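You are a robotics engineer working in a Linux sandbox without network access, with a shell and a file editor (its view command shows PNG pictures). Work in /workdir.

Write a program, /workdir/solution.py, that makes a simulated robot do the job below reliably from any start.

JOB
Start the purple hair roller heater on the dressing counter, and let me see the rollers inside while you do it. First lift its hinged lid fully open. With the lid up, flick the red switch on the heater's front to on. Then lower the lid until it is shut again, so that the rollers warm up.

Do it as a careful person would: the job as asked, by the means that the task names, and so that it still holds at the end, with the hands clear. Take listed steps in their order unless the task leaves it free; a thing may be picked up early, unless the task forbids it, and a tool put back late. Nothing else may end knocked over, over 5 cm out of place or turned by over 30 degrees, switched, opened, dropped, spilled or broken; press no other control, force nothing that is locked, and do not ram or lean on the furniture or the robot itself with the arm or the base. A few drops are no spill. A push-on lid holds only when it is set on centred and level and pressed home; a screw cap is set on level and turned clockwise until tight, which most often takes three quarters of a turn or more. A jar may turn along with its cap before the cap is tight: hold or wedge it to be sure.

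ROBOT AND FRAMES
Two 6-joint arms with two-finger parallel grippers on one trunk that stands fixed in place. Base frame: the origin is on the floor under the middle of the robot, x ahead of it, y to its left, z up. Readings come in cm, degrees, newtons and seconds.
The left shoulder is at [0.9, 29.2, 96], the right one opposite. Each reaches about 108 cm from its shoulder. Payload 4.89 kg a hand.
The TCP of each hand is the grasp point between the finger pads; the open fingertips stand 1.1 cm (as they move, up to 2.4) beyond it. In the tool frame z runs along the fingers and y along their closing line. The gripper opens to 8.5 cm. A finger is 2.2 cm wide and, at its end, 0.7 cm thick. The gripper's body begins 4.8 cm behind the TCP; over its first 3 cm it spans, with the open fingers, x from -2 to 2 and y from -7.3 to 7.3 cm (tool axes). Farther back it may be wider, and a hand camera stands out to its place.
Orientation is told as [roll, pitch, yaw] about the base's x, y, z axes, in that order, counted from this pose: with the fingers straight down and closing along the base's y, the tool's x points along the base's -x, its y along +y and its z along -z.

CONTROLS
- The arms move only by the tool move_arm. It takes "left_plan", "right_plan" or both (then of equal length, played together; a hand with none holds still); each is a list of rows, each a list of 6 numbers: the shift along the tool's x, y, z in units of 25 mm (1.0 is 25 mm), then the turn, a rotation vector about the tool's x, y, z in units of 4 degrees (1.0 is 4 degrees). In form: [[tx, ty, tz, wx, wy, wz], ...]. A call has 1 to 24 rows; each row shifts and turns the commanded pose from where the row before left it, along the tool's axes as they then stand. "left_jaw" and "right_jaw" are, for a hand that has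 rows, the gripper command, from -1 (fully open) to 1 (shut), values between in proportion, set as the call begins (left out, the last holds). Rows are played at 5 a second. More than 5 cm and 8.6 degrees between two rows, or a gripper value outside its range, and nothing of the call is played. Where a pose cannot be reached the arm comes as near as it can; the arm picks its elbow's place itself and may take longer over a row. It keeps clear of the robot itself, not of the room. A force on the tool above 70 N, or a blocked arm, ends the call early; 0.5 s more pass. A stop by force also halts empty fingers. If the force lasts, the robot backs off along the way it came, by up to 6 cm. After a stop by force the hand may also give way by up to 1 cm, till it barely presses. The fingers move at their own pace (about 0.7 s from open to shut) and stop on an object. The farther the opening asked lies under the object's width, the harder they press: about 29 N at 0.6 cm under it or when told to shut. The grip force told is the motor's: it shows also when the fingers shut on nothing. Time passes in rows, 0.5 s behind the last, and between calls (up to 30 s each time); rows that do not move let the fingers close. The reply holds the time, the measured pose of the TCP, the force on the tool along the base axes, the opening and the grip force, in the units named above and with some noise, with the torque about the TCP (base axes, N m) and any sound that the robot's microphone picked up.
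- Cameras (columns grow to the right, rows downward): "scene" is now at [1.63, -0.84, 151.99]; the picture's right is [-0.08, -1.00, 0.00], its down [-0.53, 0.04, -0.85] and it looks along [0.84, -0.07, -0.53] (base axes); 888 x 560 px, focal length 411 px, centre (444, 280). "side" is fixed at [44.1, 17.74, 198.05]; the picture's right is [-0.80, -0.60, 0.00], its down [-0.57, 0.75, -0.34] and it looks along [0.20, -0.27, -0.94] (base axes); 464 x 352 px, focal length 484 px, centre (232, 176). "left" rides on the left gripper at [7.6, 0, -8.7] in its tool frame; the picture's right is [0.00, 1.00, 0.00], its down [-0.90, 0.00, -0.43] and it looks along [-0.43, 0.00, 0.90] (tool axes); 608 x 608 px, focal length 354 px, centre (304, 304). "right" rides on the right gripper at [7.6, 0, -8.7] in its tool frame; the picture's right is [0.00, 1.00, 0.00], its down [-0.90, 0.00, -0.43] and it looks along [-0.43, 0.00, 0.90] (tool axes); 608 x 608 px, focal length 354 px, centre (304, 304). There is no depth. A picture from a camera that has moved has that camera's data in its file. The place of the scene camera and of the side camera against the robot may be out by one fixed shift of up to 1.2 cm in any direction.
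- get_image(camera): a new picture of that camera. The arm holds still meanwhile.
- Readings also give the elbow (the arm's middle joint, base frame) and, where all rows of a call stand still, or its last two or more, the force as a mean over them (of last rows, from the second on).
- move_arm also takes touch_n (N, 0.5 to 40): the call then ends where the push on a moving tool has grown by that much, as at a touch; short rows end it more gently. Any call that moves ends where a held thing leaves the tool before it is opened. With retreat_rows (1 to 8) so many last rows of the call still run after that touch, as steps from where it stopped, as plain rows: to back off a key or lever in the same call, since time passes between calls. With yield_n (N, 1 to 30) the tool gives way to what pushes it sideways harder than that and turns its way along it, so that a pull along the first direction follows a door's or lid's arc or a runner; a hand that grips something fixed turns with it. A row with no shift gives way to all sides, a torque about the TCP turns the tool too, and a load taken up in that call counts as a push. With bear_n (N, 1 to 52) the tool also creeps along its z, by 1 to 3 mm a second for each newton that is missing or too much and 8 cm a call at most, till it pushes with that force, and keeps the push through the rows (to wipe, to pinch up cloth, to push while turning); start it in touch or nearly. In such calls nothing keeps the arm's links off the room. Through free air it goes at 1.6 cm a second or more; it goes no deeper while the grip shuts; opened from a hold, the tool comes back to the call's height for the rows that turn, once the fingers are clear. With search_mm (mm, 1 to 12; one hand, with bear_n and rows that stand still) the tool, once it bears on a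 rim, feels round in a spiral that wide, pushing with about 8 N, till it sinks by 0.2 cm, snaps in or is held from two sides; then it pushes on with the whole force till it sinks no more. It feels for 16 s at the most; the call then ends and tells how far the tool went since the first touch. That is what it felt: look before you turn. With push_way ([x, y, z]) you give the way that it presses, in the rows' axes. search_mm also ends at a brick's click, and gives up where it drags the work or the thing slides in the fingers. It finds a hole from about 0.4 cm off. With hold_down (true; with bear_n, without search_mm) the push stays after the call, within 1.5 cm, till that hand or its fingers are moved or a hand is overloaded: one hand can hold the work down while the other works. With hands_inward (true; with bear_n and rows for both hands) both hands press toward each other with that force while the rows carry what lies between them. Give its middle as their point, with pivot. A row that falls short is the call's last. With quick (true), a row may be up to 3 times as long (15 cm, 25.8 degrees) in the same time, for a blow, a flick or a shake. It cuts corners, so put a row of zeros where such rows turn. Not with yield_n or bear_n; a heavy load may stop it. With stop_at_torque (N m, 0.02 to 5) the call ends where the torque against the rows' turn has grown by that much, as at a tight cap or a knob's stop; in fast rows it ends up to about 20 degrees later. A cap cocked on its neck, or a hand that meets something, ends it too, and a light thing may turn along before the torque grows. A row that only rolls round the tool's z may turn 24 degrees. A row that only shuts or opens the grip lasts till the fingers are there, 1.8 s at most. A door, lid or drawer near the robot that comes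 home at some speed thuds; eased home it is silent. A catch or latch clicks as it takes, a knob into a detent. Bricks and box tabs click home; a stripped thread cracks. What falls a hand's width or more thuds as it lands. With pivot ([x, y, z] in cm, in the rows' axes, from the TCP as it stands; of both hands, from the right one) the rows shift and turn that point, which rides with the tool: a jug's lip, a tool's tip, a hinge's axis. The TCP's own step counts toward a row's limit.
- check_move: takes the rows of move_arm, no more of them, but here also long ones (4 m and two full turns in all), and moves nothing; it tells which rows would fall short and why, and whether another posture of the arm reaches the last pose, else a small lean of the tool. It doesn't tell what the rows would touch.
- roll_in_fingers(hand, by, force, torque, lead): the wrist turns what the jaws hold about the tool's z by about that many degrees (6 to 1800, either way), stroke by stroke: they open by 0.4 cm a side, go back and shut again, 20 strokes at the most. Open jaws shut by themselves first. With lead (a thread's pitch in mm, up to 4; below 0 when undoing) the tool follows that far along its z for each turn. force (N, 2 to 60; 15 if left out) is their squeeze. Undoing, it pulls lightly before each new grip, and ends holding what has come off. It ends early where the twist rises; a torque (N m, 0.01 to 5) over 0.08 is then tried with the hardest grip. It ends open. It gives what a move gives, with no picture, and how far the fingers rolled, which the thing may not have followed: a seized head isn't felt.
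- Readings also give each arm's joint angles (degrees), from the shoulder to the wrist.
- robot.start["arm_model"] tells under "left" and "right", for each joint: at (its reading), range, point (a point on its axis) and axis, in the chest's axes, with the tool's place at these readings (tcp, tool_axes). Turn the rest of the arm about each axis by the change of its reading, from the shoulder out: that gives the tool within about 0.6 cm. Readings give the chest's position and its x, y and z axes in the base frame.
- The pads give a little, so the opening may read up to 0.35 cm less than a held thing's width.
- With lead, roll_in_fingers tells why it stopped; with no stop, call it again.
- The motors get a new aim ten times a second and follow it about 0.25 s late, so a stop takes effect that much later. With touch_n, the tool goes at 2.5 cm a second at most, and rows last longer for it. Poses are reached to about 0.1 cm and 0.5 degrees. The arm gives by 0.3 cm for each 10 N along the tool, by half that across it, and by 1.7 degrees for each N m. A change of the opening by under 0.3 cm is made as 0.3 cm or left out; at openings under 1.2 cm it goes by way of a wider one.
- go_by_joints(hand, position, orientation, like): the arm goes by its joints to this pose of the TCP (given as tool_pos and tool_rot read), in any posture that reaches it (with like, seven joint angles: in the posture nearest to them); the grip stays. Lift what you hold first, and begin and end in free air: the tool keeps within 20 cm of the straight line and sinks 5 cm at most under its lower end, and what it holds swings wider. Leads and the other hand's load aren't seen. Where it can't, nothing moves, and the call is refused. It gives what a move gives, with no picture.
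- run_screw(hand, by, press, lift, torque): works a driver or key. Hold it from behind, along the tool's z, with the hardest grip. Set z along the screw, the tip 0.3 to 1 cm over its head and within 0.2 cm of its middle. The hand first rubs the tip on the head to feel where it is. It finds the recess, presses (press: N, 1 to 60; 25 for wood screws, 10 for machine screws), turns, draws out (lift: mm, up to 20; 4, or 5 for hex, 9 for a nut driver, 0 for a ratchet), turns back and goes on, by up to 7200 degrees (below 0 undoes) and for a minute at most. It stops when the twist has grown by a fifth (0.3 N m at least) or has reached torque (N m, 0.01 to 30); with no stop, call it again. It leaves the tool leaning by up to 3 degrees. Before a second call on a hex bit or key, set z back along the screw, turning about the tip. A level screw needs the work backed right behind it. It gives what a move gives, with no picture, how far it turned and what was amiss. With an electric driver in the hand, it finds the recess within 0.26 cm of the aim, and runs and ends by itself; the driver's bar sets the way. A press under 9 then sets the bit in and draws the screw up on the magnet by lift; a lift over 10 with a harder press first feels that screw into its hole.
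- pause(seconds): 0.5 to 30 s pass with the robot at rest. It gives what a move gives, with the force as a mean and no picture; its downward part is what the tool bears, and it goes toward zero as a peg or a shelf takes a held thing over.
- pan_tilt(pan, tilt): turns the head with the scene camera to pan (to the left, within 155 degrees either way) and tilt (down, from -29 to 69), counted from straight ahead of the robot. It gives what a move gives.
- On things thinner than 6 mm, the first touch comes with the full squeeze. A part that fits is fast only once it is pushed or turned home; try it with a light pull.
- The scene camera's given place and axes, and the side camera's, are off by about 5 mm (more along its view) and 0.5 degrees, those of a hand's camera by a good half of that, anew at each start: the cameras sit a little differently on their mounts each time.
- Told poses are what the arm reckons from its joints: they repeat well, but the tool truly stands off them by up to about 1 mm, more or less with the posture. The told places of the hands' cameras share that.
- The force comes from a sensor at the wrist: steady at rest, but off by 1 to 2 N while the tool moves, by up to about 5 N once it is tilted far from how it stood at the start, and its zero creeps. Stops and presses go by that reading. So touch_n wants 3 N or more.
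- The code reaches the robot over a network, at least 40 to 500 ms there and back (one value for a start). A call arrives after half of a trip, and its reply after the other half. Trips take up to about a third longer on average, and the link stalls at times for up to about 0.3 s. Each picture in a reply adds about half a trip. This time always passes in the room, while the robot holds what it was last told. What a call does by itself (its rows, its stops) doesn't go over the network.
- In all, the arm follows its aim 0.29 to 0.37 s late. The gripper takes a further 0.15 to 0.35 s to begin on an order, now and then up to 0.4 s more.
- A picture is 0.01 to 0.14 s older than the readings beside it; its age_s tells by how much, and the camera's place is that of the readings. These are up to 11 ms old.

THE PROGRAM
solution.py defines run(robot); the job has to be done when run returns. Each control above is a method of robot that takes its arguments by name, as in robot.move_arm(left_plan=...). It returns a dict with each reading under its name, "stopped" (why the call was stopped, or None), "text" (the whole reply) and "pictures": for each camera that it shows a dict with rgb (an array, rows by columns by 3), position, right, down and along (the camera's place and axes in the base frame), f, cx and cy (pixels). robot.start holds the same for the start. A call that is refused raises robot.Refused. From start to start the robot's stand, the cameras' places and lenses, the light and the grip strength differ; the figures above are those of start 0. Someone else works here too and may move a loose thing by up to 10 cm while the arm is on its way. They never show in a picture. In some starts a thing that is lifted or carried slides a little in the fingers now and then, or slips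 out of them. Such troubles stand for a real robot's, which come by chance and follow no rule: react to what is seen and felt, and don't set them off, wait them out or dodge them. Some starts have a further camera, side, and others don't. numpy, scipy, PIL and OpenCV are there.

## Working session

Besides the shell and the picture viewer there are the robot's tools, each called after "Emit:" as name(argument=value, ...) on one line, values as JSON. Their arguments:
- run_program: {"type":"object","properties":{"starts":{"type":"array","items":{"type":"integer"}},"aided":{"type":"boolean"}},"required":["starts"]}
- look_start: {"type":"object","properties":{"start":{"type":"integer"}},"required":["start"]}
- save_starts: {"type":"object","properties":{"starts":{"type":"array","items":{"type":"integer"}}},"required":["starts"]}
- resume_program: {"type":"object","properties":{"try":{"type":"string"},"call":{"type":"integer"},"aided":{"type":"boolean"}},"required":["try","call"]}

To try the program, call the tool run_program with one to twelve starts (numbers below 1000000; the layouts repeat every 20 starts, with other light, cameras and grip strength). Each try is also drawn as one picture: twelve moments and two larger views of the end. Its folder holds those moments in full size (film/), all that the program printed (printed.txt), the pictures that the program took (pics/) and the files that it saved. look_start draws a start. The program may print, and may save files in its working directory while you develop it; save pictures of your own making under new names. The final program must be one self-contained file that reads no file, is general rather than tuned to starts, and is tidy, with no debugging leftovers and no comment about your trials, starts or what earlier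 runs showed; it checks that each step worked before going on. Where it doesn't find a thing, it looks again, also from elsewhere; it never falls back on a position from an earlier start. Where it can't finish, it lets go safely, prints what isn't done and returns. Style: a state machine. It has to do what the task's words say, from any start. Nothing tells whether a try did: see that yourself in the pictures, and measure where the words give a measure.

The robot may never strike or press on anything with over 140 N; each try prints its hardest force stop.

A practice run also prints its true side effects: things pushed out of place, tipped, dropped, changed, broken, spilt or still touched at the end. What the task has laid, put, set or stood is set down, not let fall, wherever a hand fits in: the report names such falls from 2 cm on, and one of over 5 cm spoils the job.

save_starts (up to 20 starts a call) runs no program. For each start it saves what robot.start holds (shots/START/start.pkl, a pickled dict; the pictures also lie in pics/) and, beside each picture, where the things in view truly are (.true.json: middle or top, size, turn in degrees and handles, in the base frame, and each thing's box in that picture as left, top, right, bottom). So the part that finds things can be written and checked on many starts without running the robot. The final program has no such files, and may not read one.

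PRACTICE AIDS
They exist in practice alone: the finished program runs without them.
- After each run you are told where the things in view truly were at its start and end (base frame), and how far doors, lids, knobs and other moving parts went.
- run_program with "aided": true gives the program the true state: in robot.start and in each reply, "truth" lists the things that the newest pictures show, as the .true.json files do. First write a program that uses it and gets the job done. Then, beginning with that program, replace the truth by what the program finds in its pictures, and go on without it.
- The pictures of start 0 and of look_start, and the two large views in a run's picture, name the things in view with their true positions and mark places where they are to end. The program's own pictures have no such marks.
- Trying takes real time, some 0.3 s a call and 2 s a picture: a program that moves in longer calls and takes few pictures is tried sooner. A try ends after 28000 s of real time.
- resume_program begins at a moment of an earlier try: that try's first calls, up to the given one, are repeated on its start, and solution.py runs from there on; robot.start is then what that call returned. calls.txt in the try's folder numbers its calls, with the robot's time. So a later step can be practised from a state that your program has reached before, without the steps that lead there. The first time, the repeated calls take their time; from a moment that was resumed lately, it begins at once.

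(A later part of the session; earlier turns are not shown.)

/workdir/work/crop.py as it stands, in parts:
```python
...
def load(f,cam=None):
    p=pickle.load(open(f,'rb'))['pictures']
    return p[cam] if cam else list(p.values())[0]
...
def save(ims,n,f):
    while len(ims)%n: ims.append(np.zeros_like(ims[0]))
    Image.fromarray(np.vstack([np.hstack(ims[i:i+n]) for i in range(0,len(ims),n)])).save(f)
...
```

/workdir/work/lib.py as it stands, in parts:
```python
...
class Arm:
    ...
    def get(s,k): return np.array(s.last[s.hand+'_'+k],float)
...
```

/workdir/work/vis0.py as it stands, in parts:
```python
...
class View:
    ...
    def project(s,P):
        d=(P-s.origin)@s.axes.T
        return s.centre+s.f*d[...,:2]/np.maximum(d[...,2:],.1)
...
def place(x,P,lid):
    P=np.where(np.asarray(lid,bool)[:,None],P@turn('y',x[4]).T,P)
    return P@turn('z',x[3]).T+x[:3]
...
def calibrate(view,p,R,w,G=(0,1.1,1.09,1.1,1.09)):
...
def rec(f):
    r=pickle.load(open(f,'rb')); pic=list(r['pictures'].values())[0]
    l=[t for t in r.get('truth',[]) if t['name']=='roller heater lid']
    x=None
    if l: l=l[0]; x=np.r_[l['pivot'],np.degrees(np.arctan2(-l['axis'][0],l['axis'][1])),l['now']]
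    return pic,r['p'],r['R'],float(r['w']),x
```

```bash
cd /workdir; ls; ls work runs; cat work/lib.py; cat work/vis0.py
```

```text
pics
runs
shots
solution.py
start0
work
runs:
002_start0
003_start0
004_start0
005_start0
006_start1
006_start2
006_start3
006_start4
006_start5
006_start6

work:
bundle.py
crop.py
e1.py
e2.py
e3.py
e4.py
e5.py
fing.py
kin.py
lib.py
m0.png
m1.png
model.pkl
mont.py
t1.py
t2.py
tri.py
vis0.py
z.png
z2.png
zoom.py
import pickle
import numpy as np
from scipy.spatial.transform import Rotation as Rot
np.set_printoptions(precision=2,suppress=True,linewidth=160)
R0=np.diag([-1.,1.,-1.])
def tool(pitch,yaw=0,roll=0):
    p=np.radians(pitch)
    z=np.array([np.cos(p),0,-np.sin(p)]); x=np.array([np.sin(p),0,np.cos(p)]); y=np.cross(z,x)
    return Rot.from_euler('z',yaw,degrees=True).as_matrix()@np.c_[x,y,z]@Rot.from_euler('z',roll,degrees=True).as_matrix()
class Arm:
    def __init__(s,robot,hand):
        s.robot=robot; s.hand=hand; s.last=robot.start; s.n=0
    def get(s,k): return np.array(s.last[s.hand+'_'+k],float)
    @property
    def pos(s): return s.get('tool_pos')
    @property
    def R(s): return Rot.from_euler('xyz',s.get('tool_rot'),degrees=True).as_matrix()@R0
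    def rows(s,poses):
        p,R=s.pos,s.R; rows=[]
        for q,Q in poses:
            rows.append([*map(float,R.T@(np.array(q)-p)/2.5),*map(float,np.degrees(Rot.from_matrix(R.T@Q).as_rotvec())/4)])
            p,R=np.array(q),Q
        return rows
    def play(s,rows,jaw=None,tag='',**kw):
        a={s.hand+'_plan':rows}
        if jaw is not None: a[s.hand+'_jaw']=jaw
        s.last=s.robot.move_arm(**a,**kw); s.show(tag); return s.last
    def show(s,tag=''):
        r=s.last
        tr=[(t['name'][14:],t.get('now')) for t in r.get('truth',[]) if 'heater' in t['name']] if isinstance(r.get('truth'),list) else r.get('truth')
        print(tag,'t',r['time'],'p',s.pos,'pitch %.1f'%np.degrees(np.arcsin(-s.R[2,2])),'F',s.get('contact_force'),'w',s.get('grip_width'),s.get('grip_force'),(r['stopped'] or '')[:60],tr[:2],[l for l in r['text'].split('\n') if 'sound' in l.lower() or 'hear' in l.lower()],[(t['centre'],t['yaw'],t['tilt']) for t in r.get('truth',[]) if t['name']=='roller heater'])
    def line(s,q,Q=None,step=3.,turn=7.):
        p,R=s.pos,s.R; Q=R if Q is None else Q; q=np.array(q,float)
        w=Rot.from_matrix(R.T@Q).as_rotvec()
        n=int(max(1,np.ceil(np.linalg.norm(q-p)/step),np.ceil(np.degrees(np.linalg.norm(w))/turn)))
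        return [(p+(q-p)*k/n,R@Rot.from_rotvec(w*k/n).as_matrix()) for k in range(1,n+1)]
    def go(s,q,Q=None,step=3.,turn=7.,jaw=None,tag='',**kw):
        P=s.line(q,Q,step,turn)
        for i in range(0,len(P),24):
            r=s.play(s.rows(P[i:i+24]),jaw,tag,**kw)
            if r['stopped']: break
        return r
    def jaw(s,w,n=4,tag='jaw'):
        return s.play([[0]*6]*n,jaw=float(np.clip(1-2*w/8.5,-1,1)),tag=tag)
    def shot(s,name,cam=None):
        cam=cam or s.hand
        r=s.robot.get_image(camera=cam)
        pickle.dump({**r,'p':s.pos,'R':s.R,'w':s.get('grip_width')},open(name+'.pkl','wb'))
        return r
def Ry(a): return Rot.from_euler('y',a,degrees=True).as_matrix()
def lidnow(r):
    return {t['name']:t.get('now') for t in r['truth']}.get('roller heater lid')
import numpy as np,cv2,pickle
from scipy.spatial.transform import Rotation
from scipy.optimize import least_squares
from scipy.ndimage import gaussian_filter1d
np.set_printoptions(precision=2,suppress=True,linewidth=170)
def turn(axis,deg): return Rotation.from_euler(axis,deg,degrees=True).as_matrix()
class View:
    def __init__(s,pic):
        s.axes=np.array([pic['right'],pic['down'],pic['along']],float)
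        s.origin=np.array(pic['position'],float); s.f=pic['f']; s.centre=np.array([pic['cx'],pic['cy']])-.5
        rgb=cv2.GaussianBlur(np.asarray(pic['rgb'],np.float32),(0,0),.7)
        grey=rgb.mean(2); pale=(grey>np.percentile(grey,60))&(rgb.max(2)<250)&(rgb.min(2)>.6*rgb.max(2))
        white=np.median(rgb[pale],0)
        s.rgb=rgb/white; s.raw=pic['rgb']
        r,g,b=np.moveaxis(np.log(s.rgb+.04),2,0)
        s.purple=(np.minimum(r-g,b-g)>.07)&(r-b<.45)&(s.rgb.max(2)>.1)
        s.pm=s.purple.astype(np.float32); s.green=np.ascontiguousarray(s.rgb[...,1])
    def project(s,P):
        d=(P-s.origin)@s.axes.T
        return s.centre+s.f*d[...,:2]/np.maximum(d[...,2:],.1)
    def inside(s,uv,m=4):
        h,w=s.purple.shape
        return (uv[:,0]>m)&(uv[:,1]>m)&(uv[:,0]<w-1-m)&(uv[:,1]<h-1-m)
    def profile(s,img,uv,n,t):
        q=(uv[:,None]+t[None,:,None]*n[:,None]).astype(np.float32)
        return cv2.remap(img,q[...,0],q[...,1],cv2.INTER_LINEAR,borderMode=cv2.BORDER_REPLICATE)
def parts(D):
    fx,bx,ly,lt,lb,by,bf,bb,bt,wy,wt,wb,tx=D
    return [(0,[bf,-by,bb],[-.1,by,bt]),(0,[wb-1,-wy,bt],[wb,wy,wt]),
     (1,[fx,-ly,lt-.3],[bx,ly,lt]),(1,[fx,-ly,lb],[fx+.3,ly,lt]),(1,[fx,ly-.3,lb],[bx,ly,lt]),(1,[fx,-ly,lb],[bx,.3-ly,lt]),(1,[tx,-2,-4.6],[fx,2,-4.0])]
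D0=np.array([-17.1,-.1,12,0,-5.1,11.9,-17.1,-12.6,-5.2,11.9,-.4,-.1,-18.6])
NAMES='fx bx ly lt lb by bf bb bt wy wt wb tx'.split()
def place(x,P,lid):
    P=np.where(np.asarray(lid,bool)[:,None],P@turn('y',x[4]).T,P)
    return P@turn('z',x[3]).T+x[:3]
def outline(view,x,D,step=.5):
    PT=parts(D); out=[]
    Rs=[turn('z',x[3]),turn('z',x[3])@turn('y',x[4])]
    for k,(lid,lo,hi) in enumerate(PT):
        lo,hi=np.array(lo),np.array(hi); eye=(view.origin-x[:3])@Rs[lid]
        for ax in range(3):
            i,j=(ax+1)%3,(ax+2)%3
            n=int((hi[ax]-lo[ax]-.8)/step)
            if n<1: continue
            for a in(0,1):
                for b in(0,1):
                    fi=eye[i]>hi[i] if a else eye[i]<lo[i]; fj=eye[j]>hi[j] if b else eye[j]<lo[j]
                    if fi==fj: continue
                    F=np.zeros((n,3));F[:,i]=a;F[:,j]=b;F[:,ax]=np.linspace(.6,hi[ax]-lo[ax]-.6,n)/(hi[ax]-lo[ax])
                    P=(lo+F*(hi-lo))@Rs[lid].T+x[:3]
                    N=np.cross(P[0]-view.origin,Rs[lid][:,ax]); N/=np.linalg.norm(N)
                    if N@(Rs[lid]@((lo+hi)/2)+x[:3]-P[0])>0: N=-N
                    n2=view.axes[:2]@N; n2/=np.linalg.norm(n2)
                    out.append(np.c_[np.full(n,k),F,P,np.tile(N,(n,1)),np.tile(n2,(n,1))])
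    O=np.vstack(out); P=O[:,4:7]; keep=view.inside(view.project(P))&((P-view.origin)@view.axes[2]>3)
    for lid,lo,hi in PT:
        eye=(view.origin-x[:3])@Rs[lid]; d=(P+.06*O[:,7:10]-view.origin)@Rs[lid]+1e-9
        t0,t1=(lo-eye)/d,(hi-eye)/d
        keep&=np.minimum(t0,t1).max(1)>np.maximum(t0,t1).min(1)
    O=O[keep]; return O[:,0].astype(int),O[:,1:4],O[:,10:12]
def points(x,D,k,F):
    PT=parts(D); lo=np.array([p[1] for p in PT])[k]; hi=np.array([p[2] for p in PT])[k]; lid=np.array([p[0] for p in PT])[k]
    return place(x,lo+F*(hi-lo),lid)
def steepest(pr,t,near,within):
    g=np.gradient(pr,axis=1); g=np.where(abs(t[None]-near[:,None])<=within,g,-1)
    j=np.clip(g.argmax(1),1,len(t)-2); i=np.arange(len(j)); G=np.gradient(pr,axis=1)
    a,b,c=G[i,j-1],G[i,j],G[i,j+1]
    return t[j]+np.clip(.5*(a-c)/np.minimum(a-2*b+c,-1e-6),-.5,.5),b
def measure(view,uv,n,reach):
    t=np.arange(-reach-5,reach+6.)
    pm=view.profile(view.pm,uv,n,t); gr=view.profile(view.green,uv,n,t)
    step=-gaussian_filter1d(pm,2,axis=1,order=1)*5*(1-.4*abs(t)/reach)
    step[:,abs(t)>reach]=0
    j=step.argmax(1); i=np.arange(len(j))
    d,slope=steepest(gr,t,t[j],2)
    return d,(step[i,j]>.45)&(slope>.025)&(gr[i,j+4]>gr[i,j-3]+.06)
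def fit(view,x,D,reaches=(24,12,6,4),sig=(5,5,5,10,20)):
    x0=np.array(x,float); x=x0.copy()
    for reach in reaches:
        k,F,n=outline(view,x,D); uv=view.project(points(x,D,k,F)); d,ok=measure(view,uv,n,reach)
        k1,F1,n1,tg=k[ok],F[ok],n[ok],(uv+n*d[:,None])[ok]
        res=lambda x:np.r_[((view.project(points(x,D,k1,F1))-tg)*n1).sum(1),(x-x0)/sig]
        r=least_squares(res,x,loss='cauchy',f_scale=reach/5); x=r.x
    e=res(x)[:-5]
    return x,(abs(e)<1.5).sum()/len(k),(k1,F1,n1,tg,e)
def pad_edges(w,G=(0,1.1,1.09,1.1,1.09)):
    dy,xl,zt,xu,zu=G; P=[];T=[];O=[];K=[]
    for sg in(-1,1):
        y=sg*(w/2+dy)
        for q,(a,b,o) in enumerate([([.7,y,zt],[-.6,y,zt],[0,-sg,1]),([-xl,y,.2],[-xl,y,-2],[-1,-sg,0]),([xu,y+sg*.2,zu],[xu,y+sg*.55,zu],[1,0,1])]):
            m=(12,16,8)[q]
            P.append(np.linspace(a,b,m));T.append(np.tile(np.subtract(b,a),(m,1)));O.append(np.tile(o,(m,1)));K+=[q]*m
    return np.vstack(P),np.vstack(T),np.vstack(O),np.array(K)
def calibrate(view,p,R,w,G=(0,1.1,1.09,1.1,1.09)):
    P,T,O,K=pad_edges(w,G); P=P@R.T+p; sh=np.zeros(3)
    uv=view.project(P); tt=view.project(P+.01*T@R.T)-uv; n=np.c_[tt[:,1],-tt[:,0]]; n/=np.linalg.norm(n,axis=1)[:,None]
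    n*=np.sign(((view.project(P+.01*O@R.T)-uv)*n).sum(1))[:,None]
    lg=np.log(view.green+.15)
    for reach in(25,8,3):
        uv=view.project(P-sh@view.axes); t=np.arange(-reach-3,reach+4.)
        d,slope=steepest(view.profile(lg if reach>5 else view.green,uv,n,t),t,np.zeros(len(P)),reach); ok=slope>.03
        tg=uv+n*d[:,None]
        res=lambda s:np.r_[((view.project(P-s@view.axes)-tg)*n).sum(1)[ok],s/1.]
        sh=least_squares(res,sh,loss='soft_l1' if reach>10 else 'cauchy',f_scale=max(1,reach/8)).x
    e=res(sh)[:-3]
    return sh,(abs(e)<1.5).sum()/len(P),(ok,n,tg,e,K)
def rec(f):
    r=pickle.load(open(f,'rb')); pic=list(r['pictures'].values())[0]
    l=[t for t in r.get('truth',[]) if t['name']=='roller heater lid']
    x=None
    if l: l=l[0]; x=np.r_[l['pivot'],np.degrees(np.arctan2(-l['axis'][0],l['axis'][1])),l['now']]
    return pic,r['p'],r['R'],float(r['w']),x
```

```bash
cd /workdir; cat work/e5.py; cat work/t2.py; cat work/crop.py; cat work/kin.py
```

```text
def Rz(a): return Rot.from_euler('z',a,degrees=True).as_matrix()
def run(robot):
    a=Arm(robot,'left')
    def state(r):
        T={t['name']:t for t in r['truth']}
        l=T['roller heater lid']; ax=l['axis']
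        return np.array(l['pivot']),np.degrees(np.arctan2(-ax[0],ax[1])),l['now']
    piv,yaw,ang=state(robot.start)
    def W(p): return piv+Rz(yaw)@np.array(p,float)
    a.play([[0,0,0,0,0,22.5/4]]*8,tag='flip')
    def survey(n):
        a.go(W([-32.6,0,24.8]),tool(40,yaw),jaw=-1,tag='survey'); return state(a.shot(n))
    def front(n):
        a.go(W([-28.3,0,4.7]),tool(40,yaw),tag='front'); return state(a.shot(n))
    c=np.array([-17.1-1.15,0,-4.3]); off=np.array([-.15,0,1.87])
    def pose(an,back=0,dy=0):
        R=tool(32+an*.13,yaw)
        return W(Ry(an)@c+[0,dy,0])-R@(off+[0,0,back]),R
    def swing(stops,name):
        a0=stops[0]
        a.go(*pose(a0,3),jaw=1-2*6.5/8.5,tag='pre'); a.shot(name+'pre')
        a.go(*pose(a0),step=.3,touch_n=4,tag='in')
        F0=a.get('contact_force')
        a.jaw(3.5,5)
        dy=0
        for a1 in stops[1:]:
            dy+=np.clip(0.015*((a.get('contact_force')-F0)@Rz(yaw)[:,1]),-.1,.1)
            n=int(np.ceil(abs(a1-a0)/(3 if abs(a1-a0)>5 else .7)))
            a.play(a.rows([pose(x,0,dy) for x in np.linspace(a0,a1,n+1)[1:]])+[[0]*6]*2,tag='arc%.0f'%a1)
            rad=Ry(a1)@c; rad/=np.linalg.norm(rad); tan=np.cross([0,1,0],rad); F=a.get('contact_force')-F0
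            print('     radial %.1f tang %.1f lat %.1f dy %.2f'%(F@rad,F@tan,F[1],dy))
            a0=a1
        a.jaw(6.5,5)
        a.go(*pose(a0,3),step=1,tag='back'); a.shot(name+'post')
        a.go(*pose(a0,8),tag='back'); return state(a.shot(name+'post8'))
    piv,yaw,ang=survey('survey0')
    piv,yaw,ang=front('front0')
    piv,yaw,ang=swing([ang,20,40,60,80,90,96,98,100,101],'open')
    piv,yaw,ang=survey('survey1')
    piv,yaw,ang=front('front1')
    R=tool(48,yaw)
    def at(x,z): return W([-17.1+x,-7.5,-8.8+z])-R@[1.1,0,2.4]
    a.go(at(-4,3),R,jaw=1,tag='pre'); a.shot('swpre')
    a.go(at(-2,.55),R,step=1,tag='pre2')
    r=a.go(at(-.3,.7),R,step=.1,touch_n=6,tag='press')
    a.play([[0]*6]*2,tag='still')
    a.go(at(-4,3),R,step=1,tag='back'); a.shot('swpost')
    a.jaw(8.5)
    piv,yaw,ang=front('front2')
    piv,yaw,ang=survey('survey2')
    a.go(*pose(ang,8),tag='near'); piv,yaw,ang=state(a.shot('near'))
    piv,yaw,ang=swing([ang,80,60,40,20,5,2,0,-1],'shut')
    a.jaw(8.5)
    piv,yaw,ang=front('front3')
    piv,yaw,ang=survey('survey3')
from vis0 import *
D=np.array([-17.1,-.1,12,.05,-5.05,11.85,-17,-11.7,-5.3,11.3,-.45,-.2,-18.75]); G=(0,1.06,1.09,1.1,.77)
E={}
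rng=np.random.default_rng(0)
for s in range(1,7):
    S=[]
    for n in('survey0','front0','survey1','front1','front2','survey2','front3','survey3'):
        pic,p,R,w,x=rec(f'../runs/006_start{s}/{n}.pkl'); v=View(pic)
        sh,q,_=calibrate(v,p,R,w,G); S.append(np.r_[sh,q])
    print(s,S[0],S[1],np.std(S,0))
    for n in('survey0','front0','openpre','openpost','openpost8','survey1','front1','swpre','near','shutpre','front3','survey3'):
        pic,p,R,w,x=rec(f'../runs/006_start{s}/{n}.pkl'); v=View(pic)
        v.origin=v.origin+S[0][:3]@v.axes
        y,q2,_=fit(v,x+rng.normal(size=5)*[.4,.4,.4,1,1],D,sig=(5,5,5,10,3))
        tab=lambda x:place(x,np.array([[-18.3,0,-4.3]]),[1])[0]; sw=lambda x:place(x,np.array([[-18,-7.5,-8.3]]),[0])[0]
        E.setdefault(n,[]).append(np.r_[y-x,tab(y)-tab(x),sw(y)-sw(x),q2])
for n in E: print('%-10s'%n,np.mean(E[n],0),'\n          ',np.std(E[n],0))
import pickle,numpy as np,cv2
from PIL import Image
def load(f,cam=None):
    p=pickle.load(open(f,'rb'))['pictures']
    return p[cam] if cam else list(p.values())[0]
def proj(c,P):
    d=np.asarray(P,float)-c['position']; z=d@c['along']
    return np.stack([c['cx']+c['f']*(d@c['right'])/z,c['cy']+c['f']*(d@c['down'])/z],-1)
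def crop(c,P,half=60,k=5,gain=1.6,segs=()):
    u,v=np.round(proj(c,P)).astype(int)
    x0,y0=u-half,v-half
    M=np.float32([[k,0,-k*x0+(k-1)/2],[0,k,-k*y0+(k-1)/2]])
    im=cv2.warpAffine(np.clip(c['rgb']*gain,0,255).astype(np.uint8),M,(2*half*k,2*half*k),flags=cv2.INTER_CUBIC)
    for a,b in segs:
        q=(proj(c,np.array([a,b]))-[x0,y0])*k
        cv2.line(im,tuple(np.round(q[0]).astype(int)),tuple(np.round(q[1]).astype(int)),(0,255,0),1)
    for t in range((x0//20+1)*20,x0+2*half,20):
        cv2.line(im,((t-x0)*k,0),((t-x0)*k,8),(255,255,0)); cv2.putText(im,str(t),((t-x0)*k-12,22),0,.4,(255,255,0))
    for t in range((y0//20+1)*20,y0+2*half,20):
        cv2.line(im,(0,(t-y0)*k),(8,(t-y0)*k),(255,255,0)); cv2.putText(im,str(t),(10,(t-y0)*k+4),0,.4,(255,255,0))
    return im
def box(lo,hi):
    S=[]
    for ax in range(3):
        o=[i for i in range(3) if i!=ax]
        for a in(lo,hi):
            for b in(lo,hi):
                p=np.zeros(3);p[o[0]]=a[o[0]];p[o[1]]=b[o[1]];q=p.copy();p[ax]=lo[ax];q[ax]=hi[ax];S.append((p,q))
    return S
def save(ims,n,f):
    while len(ims)%n: ims.append(np.zeros_like(ims[0]))
    Image.fromarray(np.vstack([np.hstack(ims[i:i+n]) for i in range(0,len(ims),n)])).save(f)
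if __name__=='__main__':
    L={i:load(f'runs/002_start0/l{i}.pkl') for i in range(1,7)}
    save([crop(L[i],[68.5,5,99.5]) for i in(3,4,6,5)]+[crop(L[i],[69,-2.5,95],30,10) for i in(4,6)],3,'work/z.png')
import pickle,numpy as np
from scipy.spatial.transform import Rotation as Rot
from scipy.optimize import least_squares
d=pickle.load(open('/workdir/shots/0/start.pkl','rb'))
AM=d['arm_model']; C=np.array([0,0,96.])
def fk(h,q,pts=False):
    m=AM[h]; R=np.eye(3); t=np.zeros(3); P=[]
    for i in range(7):
        a=np.array(m['axis'][i]); p=np.array(m['point'][i])
        P.append(R@p+t+C)
        if np.linalg.norm(a)<.5: continue
        Ri=Rot.from_rotvec(a/np.linalg.norm(a)*np.radians(q[i]-m['at'][i])).as_matrix()
        t=t+R@(p-Ri@p); R=R@Ri
    T=R@np.array(m['tcp'])+t+C; A=R@np.array(m['tool_axes']).T
    return (T,A,P) if pts else (T,A)
def ik(h,p,A,q0):
    idx=[0,1,3,4,5,6]
    def f(x):
        q=np.zeros(7); q[idx]=x
        T,B=fk(h,q)
        return np.r_[T-p,Rot.from_matrix(B@A.T).as_rotvec()*30]
    r=least_squares(f,np.array(q0,float)[idx])
    q=np.zeros(7); q[idx]=r.x
    return q,np.linalg.norm(r.fun)
def tool(pitch,yaw=0,roll=0):
    p=np.radians(pitch)
    z=np.array([np.cos(p),0,-np.sin(p)]); x=np.array([np.sin(p),0,np.cos(p)]); y=np.cross(z,x)
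    return Rot.from_euler('z',yaw,degrees=True).as_matrix()@np.c_[x,y,z]@Rot.from_euler('z',roll,degrees=True).as_matrix()
if __name__=='__main__':
    np.set_printoptions(precision=1,suppress=True,linewidth=150)
    for h in('left','right'):
        q0=np.array(AM[h]['at']); q0[6]-=180
        for name,p,ps in[('tab',[73.3,5,99.5],[20,30,45,60]),('tab',[68.3,10,99.5],[20,30,45,60]),('open',[90.5,5,122.6],[10,20,30,40,50,55,60]),('open',[90.5,10,122.6],[10,20,30,40,50,55,60]),('sw',[68,-2.5,95.5],[30,45,60]),('sw',[73,2.5,95.5],[30,45,60]),('look',[50,5,120],[30,45,60,90])]:
            for pi in ps:
                q,e=ik(h,np.array(p),tool(pi),q0)
                T,A,P=fk(h,q,True)
                print(h,name,p,pi,q,round(e,2),'elbow',P[3],'w1',P[4],'w2',P[5])
```

```bash
cd /workdir; python3 - <<'E'
import pickle,numpy as np
from PIL import Image
ims=[]
for s in range(20):
    d=pickle.load(open(f'shots/{s}/start.pkl','rb'))
    if s==0: print(d.keys()); print(d['text'][:1500])
    p=d['pictures']['scene']; print(s,list(d['pictures']),p['rgb'].shape,round(p['f']),d.get('head pan, tilt'),d['left_tool_pos'],d['left_tool_rot'],d['left_joint angles'])
    ims.append(np.array(Image.fromarray(p['rgb']).resize((444,280))))
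Image.fromarray(np.vstack([np.hstack(ims[i:i+4]) for i in range(0,20,4)])).save('work/z.png')
E
ls shots/0 shots/0/pics; ls runs/006_start1
```

```text
dict_keys(['stopped', 'text', 'time', 'left_tool_pos', 'left_tool_rot', 'left_contact_force', 'left_ft_torque', 'left_grip_width', 'left_grip_force', 'left_joint angles', 'left_elbow', 'right_tool_pos', 'right_tool_rot', 'right_contact_force', 'right_ft_torque', 'right_grip_width', 'right_grip_force', 'right_joint angles', 'right_elbow', 'chest position', 'chest axes', 'head pan, tilt', 'pictures', 'arm_model'])
time: 0.0
left_tool_pos: [35.36, 16.06, 135.67]
left_tool_rot: [0.0, 0.0, 0.4]
left_contact_force: [0.0, 0.0, 0.0]
left_ft_torque: [0.0, 0.0, 0.0]
left_grip_width: 8.51
left_grip_force: 0.1
left_joint angles: [21.4, -7.9, 0.0, 64.1, 56.3, 90.0, 21.8]
left_elbow: [0.3, 43.49, 138.1]
right_tool_pos: [35.86, -14.77, 133.12]
right_tool_rot: [0.0, 0.0, 0.0]
right_contact_force: [0.0, 0.0, 0.0]
right_ft_torque: [0.0, 0.0, 0.0]
right_grip_width: 8.51
right_grip_force: 0.0
right_joint angles: [23.0, -8.2, 0.0, 68.8, 60.6, 90.0, 23.0]
right_elbow: [0.18, -43.7, 138.07]
chest position: [-0.02, 0.02, 96.0]
chest axes: [[1.0, -0.0002, 0.0], [0.0002, 1.0, 0.0], [0.0, 0.0, 1.0]]
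head pan, tilt: [-4.7, 32.2]
0 ['scene', 'right', 'left', 'side'] (560, 888, 3) 411 [-4.7, 32.2] [35.36, 16.06, 135.67] [0.0, 0.0, 0.4] [21.4, -7.9, 0.0, 64.1, 56.3, 90.0, 21.8]
1 ['scene', 'right', 'left', 'side'] (560, 888, 3) 384 [24.1, 36.3] [35.34, 16.08, 133.13] [-0.1, 0.0, 0.0] [21.4, -9.9, 0.0, 70.1, 60.3, 90.0, 21.5]
2 ['scene', 'right', 'left', 'side'] (560, 888, 3) 425 [-4.5, 37.0] [34.04, 18.69, 133.08] [0.0, 0.0, -0.1] [18.2, -13.4, 0.0, 72.8, 59.4, 90.0, 18.1]
3 ['scene', 'right', 'left', 'side'] (560, 888, 3) 365 [-9.4, 40.4] [35.87, 14.69, 133.08] [0.0, 0.0, 0.0] [23.1, -8.1, 0.0, 68.7, 60.6, 90.0, 23.1]
4 ['scene', 'right', 'left', 'side'] (560, 888, 3) 383 [7.1, 22.9] [35.55, 15.46, 133.11] [0.0, 0.0, 0.0] [22.2, -9.1, 0.0, 69.5, 60.4, 90.0, 22.2]
5 ['scene', 'right', 'left', 'side'] (560, 888, 3) 405 [-0.8, 25.1] [35.22, 16.22, 135.3] [0.0, 0.0, -0.1] [21.3, -8.4, 0.0, 65.2, 56.8, 90.0, 21.3]
6 ['scene', 'right', 'left', 'side'] (560, 888, 3) 380 [-9.6, 34.0] [35.37, 15.99, 135.93] [0.0, 0.0, 0.0] [21.6, -7.5, 0.0, 63.4, 55.9, 90.0, 21.5]
7 ['scene', 'right', 'left', 'side'] (560, 888, 3) 341 [-0.3, 37.5] [34.31, 18.15, 133.11] [0.0, 0.0, 0.0] [18.9, -12.7, 0.0, 72.2, 59.6, 90.0, 18.9]
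8 ['scene', 'right', 'left', 'side'] (560, 888, 3) 427 [14.8, 39.7] [35.89, 14.78, 136.05] [-0.1, -0.1, 0.0] [22.9, -6.0, 0.0, 61.9, 56.1, 90.0, 23.0]
9 ['scene', 'right', 'left', 'side'] (560, 888, 3) 378 [0.8, 37.1] [35.08, 16.69, 133.05] [0.0, 0.1, 0.0] [20.7, -10.6, 0.0, 70.8, 60.1, 90.0, 20.7]
10 ['scene', 'right', 'left', 'side'] (560, 888, 3) 443 [9.0, 30.7] [33.92, 18.74, 133.1] [0.0, 0.0, -0.1] [18.2, -13.5, 0.0, 72.9, 59.4, 90.0, 18.1]
11 ['scene', 'right', 'left', 'side'] (560, 888, 3) 397 [-3.5, 34.6] [36.06, 14.36, 135.81] [-0.1, -0.2, 0.0] [23.4, -5.7, 0.0, 62.1, 56.6, 90.0, 23.4]
12 ['scene', 'right', 'left', 'side'] (560, 888, 3) 338 [-6.0, 21.7] [34.81, 17.22, 137.07] [0.0, -0.1, 0.0] [20.1, -8.2, 0.0, 62.0, 53.8, 90.0, 20.1]
13 ['scene', 'right', 'left', 'side'] (560, 888, 3) 462 [14.0, 29.8] [34.13, 18.42, 133.1] [0.0, 0.0, 0.0] [18.5, -13.0, 0.0, 72.5, 59.5, 90.0, 18.5]
14 ['scene', 'right', 'left', 'side'] (560, 888, 3) 411 [14.7, 35.5] [34.95, 16.85, 137.62] [0.0, 0.0, 0.0] [20.5, -7.2, 0.0, 60.1, 52.9, 90.0, 20.5]
15 ['scene', 'right', 'left', 'side'] (560, 888, 3) 368 [17.5, 29.9] [34.69, 17.36, 133.11] [0.0, 0.0, 0.0] [19.9, -11.6, 0.0, 71.4, 59.9, 90.0, 19.9]
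16 ['scene', 'right', 'left', 'side'] (560, 888, 3) 341 [14.7, 30.0] [36.32, 13.65, 133.09] [0.0, 0.0, 0.0] [24.2, -6.7, 0.0, 67.6, 60.9, 90.0, 24.2]
17 ['scene', 'right', 'left', 'side'] (560, 888, 3) 426 [-3.4, 28.7] [36.12, 14.15, 136.65] [0.0, 0.0, -0.1] [23.7, -4.5, 0.0, 59.6, 55.0, 90.0, 23.7]
18 ['scene', 'right', 'left', 'side'] (560, 888, 3) 433 [16.0, 37.1] [33.98, 18.75, 133.08] [0.0, 0.0, 0.0] [18.1, -13.5, 0.0, 72.8, 59.4, 90.0, 18.1]
19 ['scene', 'right', 'left', 'side'] (560, 888, 3) 389 [-7.8, 35.6] [35.09, 16.48, 136.27] [0.0, 0.0, 0.0] [21.0, -8.0, 0.0, 63.2, 55.2, 90.0, 20.9]
shots/0:
pics
start.pkl

shots/0/pics:
000_left.json
000_left.png
000_left.true.json
000_right.json
000_right.png
000_right.true.json
000_scene.json
000_scene.png
000_scene.true.json
000_side.json
000_side.png
000_side.true.json
calls.txt
film
film.png
front0.pkl
front1.pkl
front2.pkl
front3.pkl
near.pkl
openpost.pkl
openpost8.pkl
openpre.pkl
pics
printed.txt
shutpost.pkl
shutpost8.pkl
shutpre.pkl
solution.py
survey0.pkl
survey1.pkl
survey2.pkl
survey3.pkl
swpost.pkl
swpre.pkl
```

View /workdir/work/z.png

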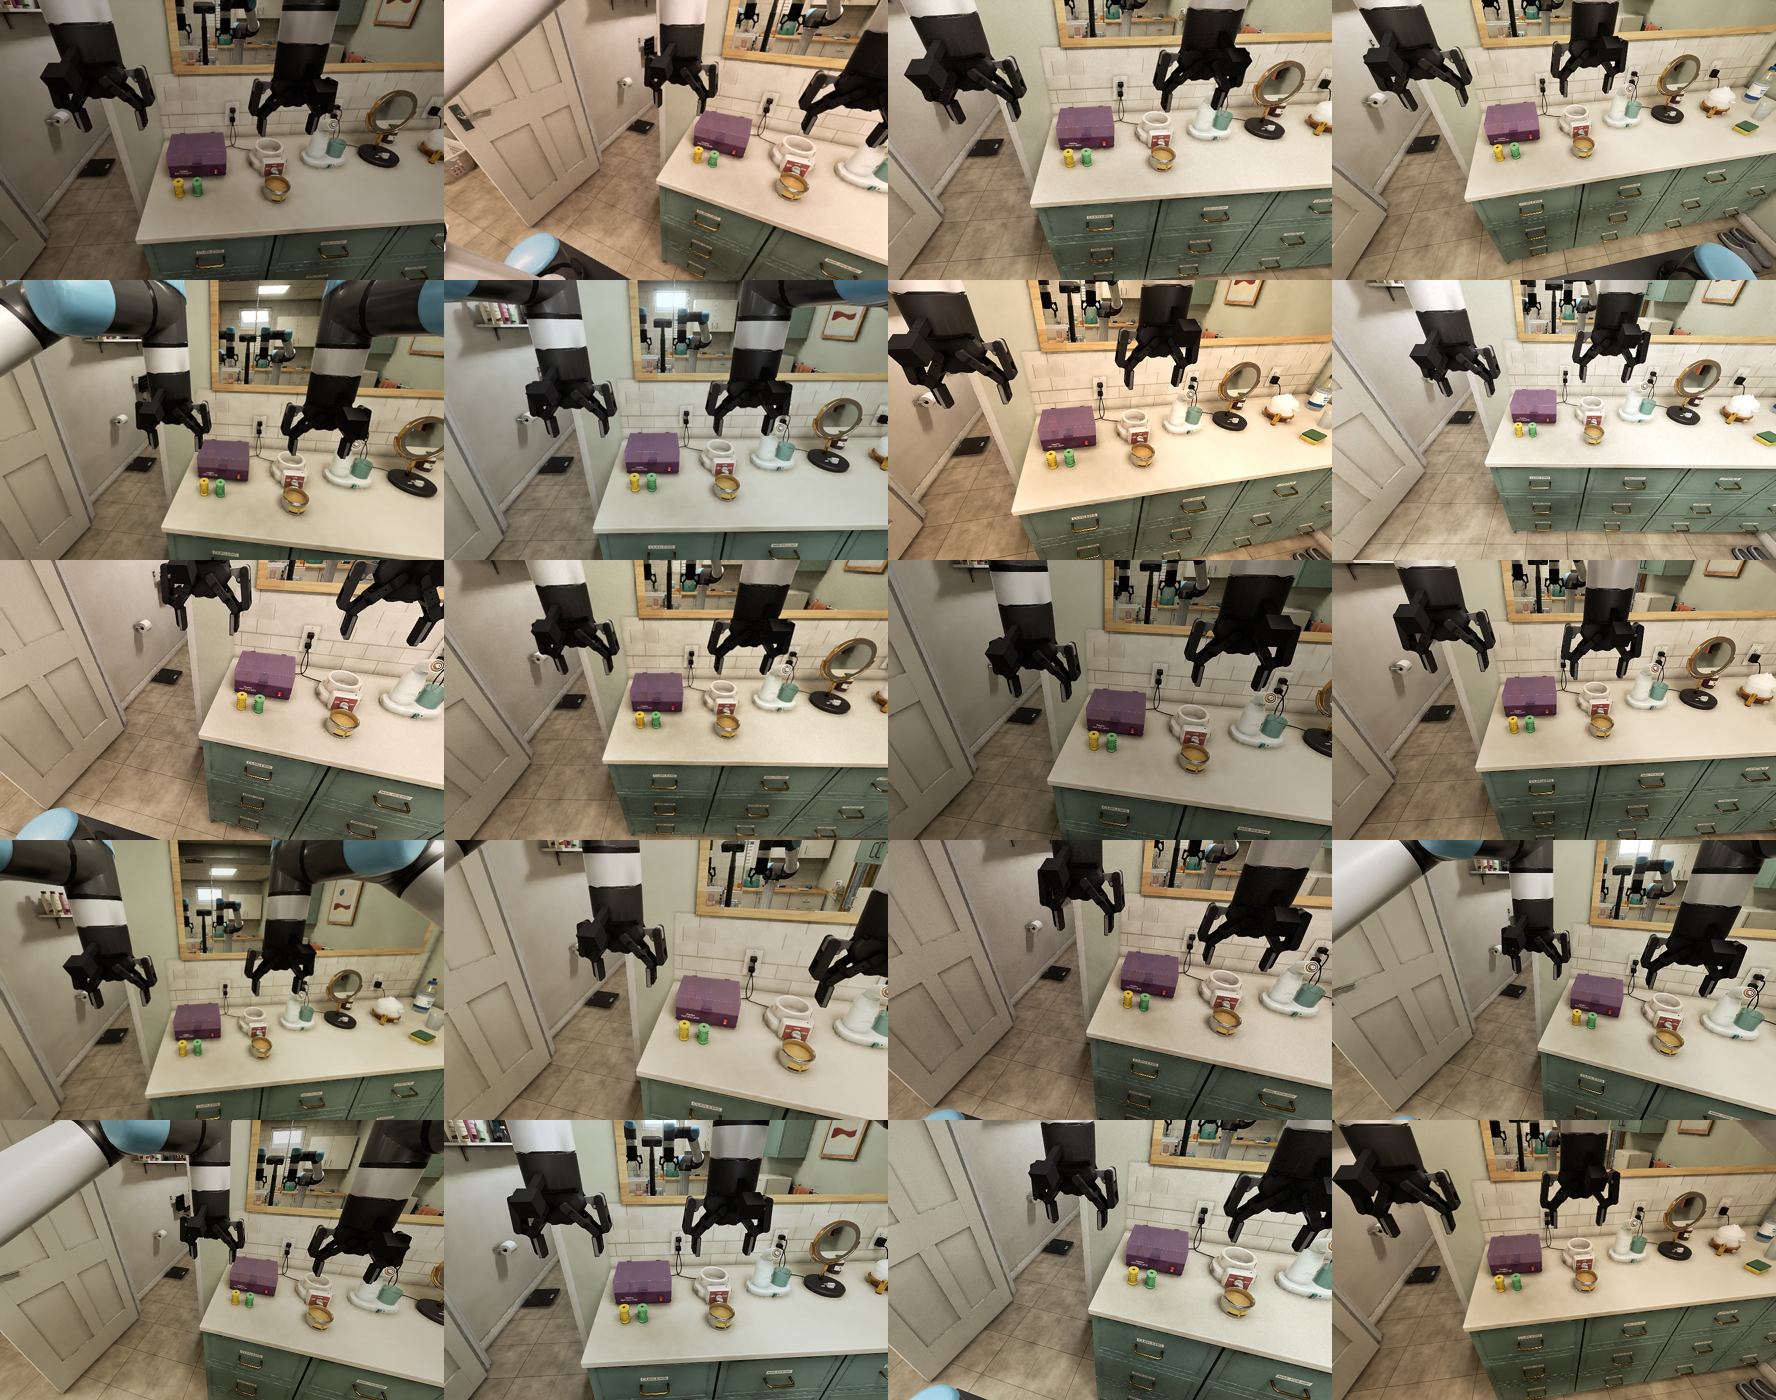

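```bash
cd /workdir/work; cat > t3.py <<'E'
from vis0 import *
from PIL import Image
G=(0,1.06,1.09,1.1,.77)
ims=[];k=20
def rect(v,x,X=-17.05):
    ys=np.arange(-2,-11,-1/k); zs=np.arange(-6,-12,-1/k)
    Y,Z=np.meshgrid(ys,zs); P=np.c_[np.full(Y.size,X),Y.ravel(),Z.ravel()]
    uv=v.project(place(x,P,np.zeros(len(P)))).reshape(*Y.shape,2).astype(np.float32)
    im=cv2.remap(np.clip(v.rgb*200,0,255).astype(np.uint8),uv[...,0],uv[...,1],cv2.INTER_LINEAR)
    for i in range(0,im.shape[1],k): im[:4,i]=255
    for i in range(0,im.shape[0],k): im[i,:4]=255
    return im
rows=[]
for s in range(1,7):
    pic,p,R,w,x=rec(f'../runs/006_start{s}/survey0.pkl'); sh=calibrate(View(pic),p,R,w,G)[0]
    r=[]
    for n in('survey0','front0','front1','swpre','swpost','front2','front3','survey3'):
        pic,p,R,w,x=rec(f'../runs/006_start{s}/{n}.pkl'); v=View(pic); v.origin=v.origin+sh@v.axes
        r.append(rect(v,x))
    rows.append(np.hstack(r))
Image.fromarray(np.vstack(rows)).save('z.png')
rows=[]
for s in (1,3,6):
    r=[]
    for n in('survey0','survey1','near','shutpre','openpre','front1'):
        pic,p,R,w,x=rec(f'../runs/006_start{s}/{n}.pkl'); v=View(pic)
        im=pic['rgb'].copy(); im[v.purple]=(im[v.purple]*.5+[0,127,0]).astype(np.uint8)
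        r.append(cv2.resize(im,(304,304),interpolation=cv2.INTER_AREA))
    rows.append(np.hstack(r))
Image.fromarray(np.vstack(rows)).save('z2.png')
E
python3 t3.py; grep -n -i "click\|thud" ../runs/*/printed.txt | cut -c1-200
```

```text
../runs/005_start0/printed.txt:29:x-0.5 t 115.0 p [66.54 -2.   96.35] pitch 39.8 F [-4.6  0.6  4.6] T [ 0.03  0.45 -0.04] w 0.0 18.3  [('lid', 100.0), ('switch', 12.0)] ['heard: click'] []
../runs/006_start2/printed.txt:32:press t 54.9 p [72.35 -2.7  96.76] pitch 47.6 F [-1.5  1.3  0.1] w 0.0 21.0 stopped in row 17 (left hand): the force on the tool changed [('lid', 99.3), ('switch', 12
../runs/006_start5/printed.txt:54:arc0 t 92.2 p [ 72.39   4.95 100.79] pitch 31.9 F [7.1 0.3 5.7] w 4.0 33.2  [('lid', -0.0), ('switch', -12.0)] ['heard: thud'] [([83.5, 5.0, 97.2], -90.0, 0)]
```

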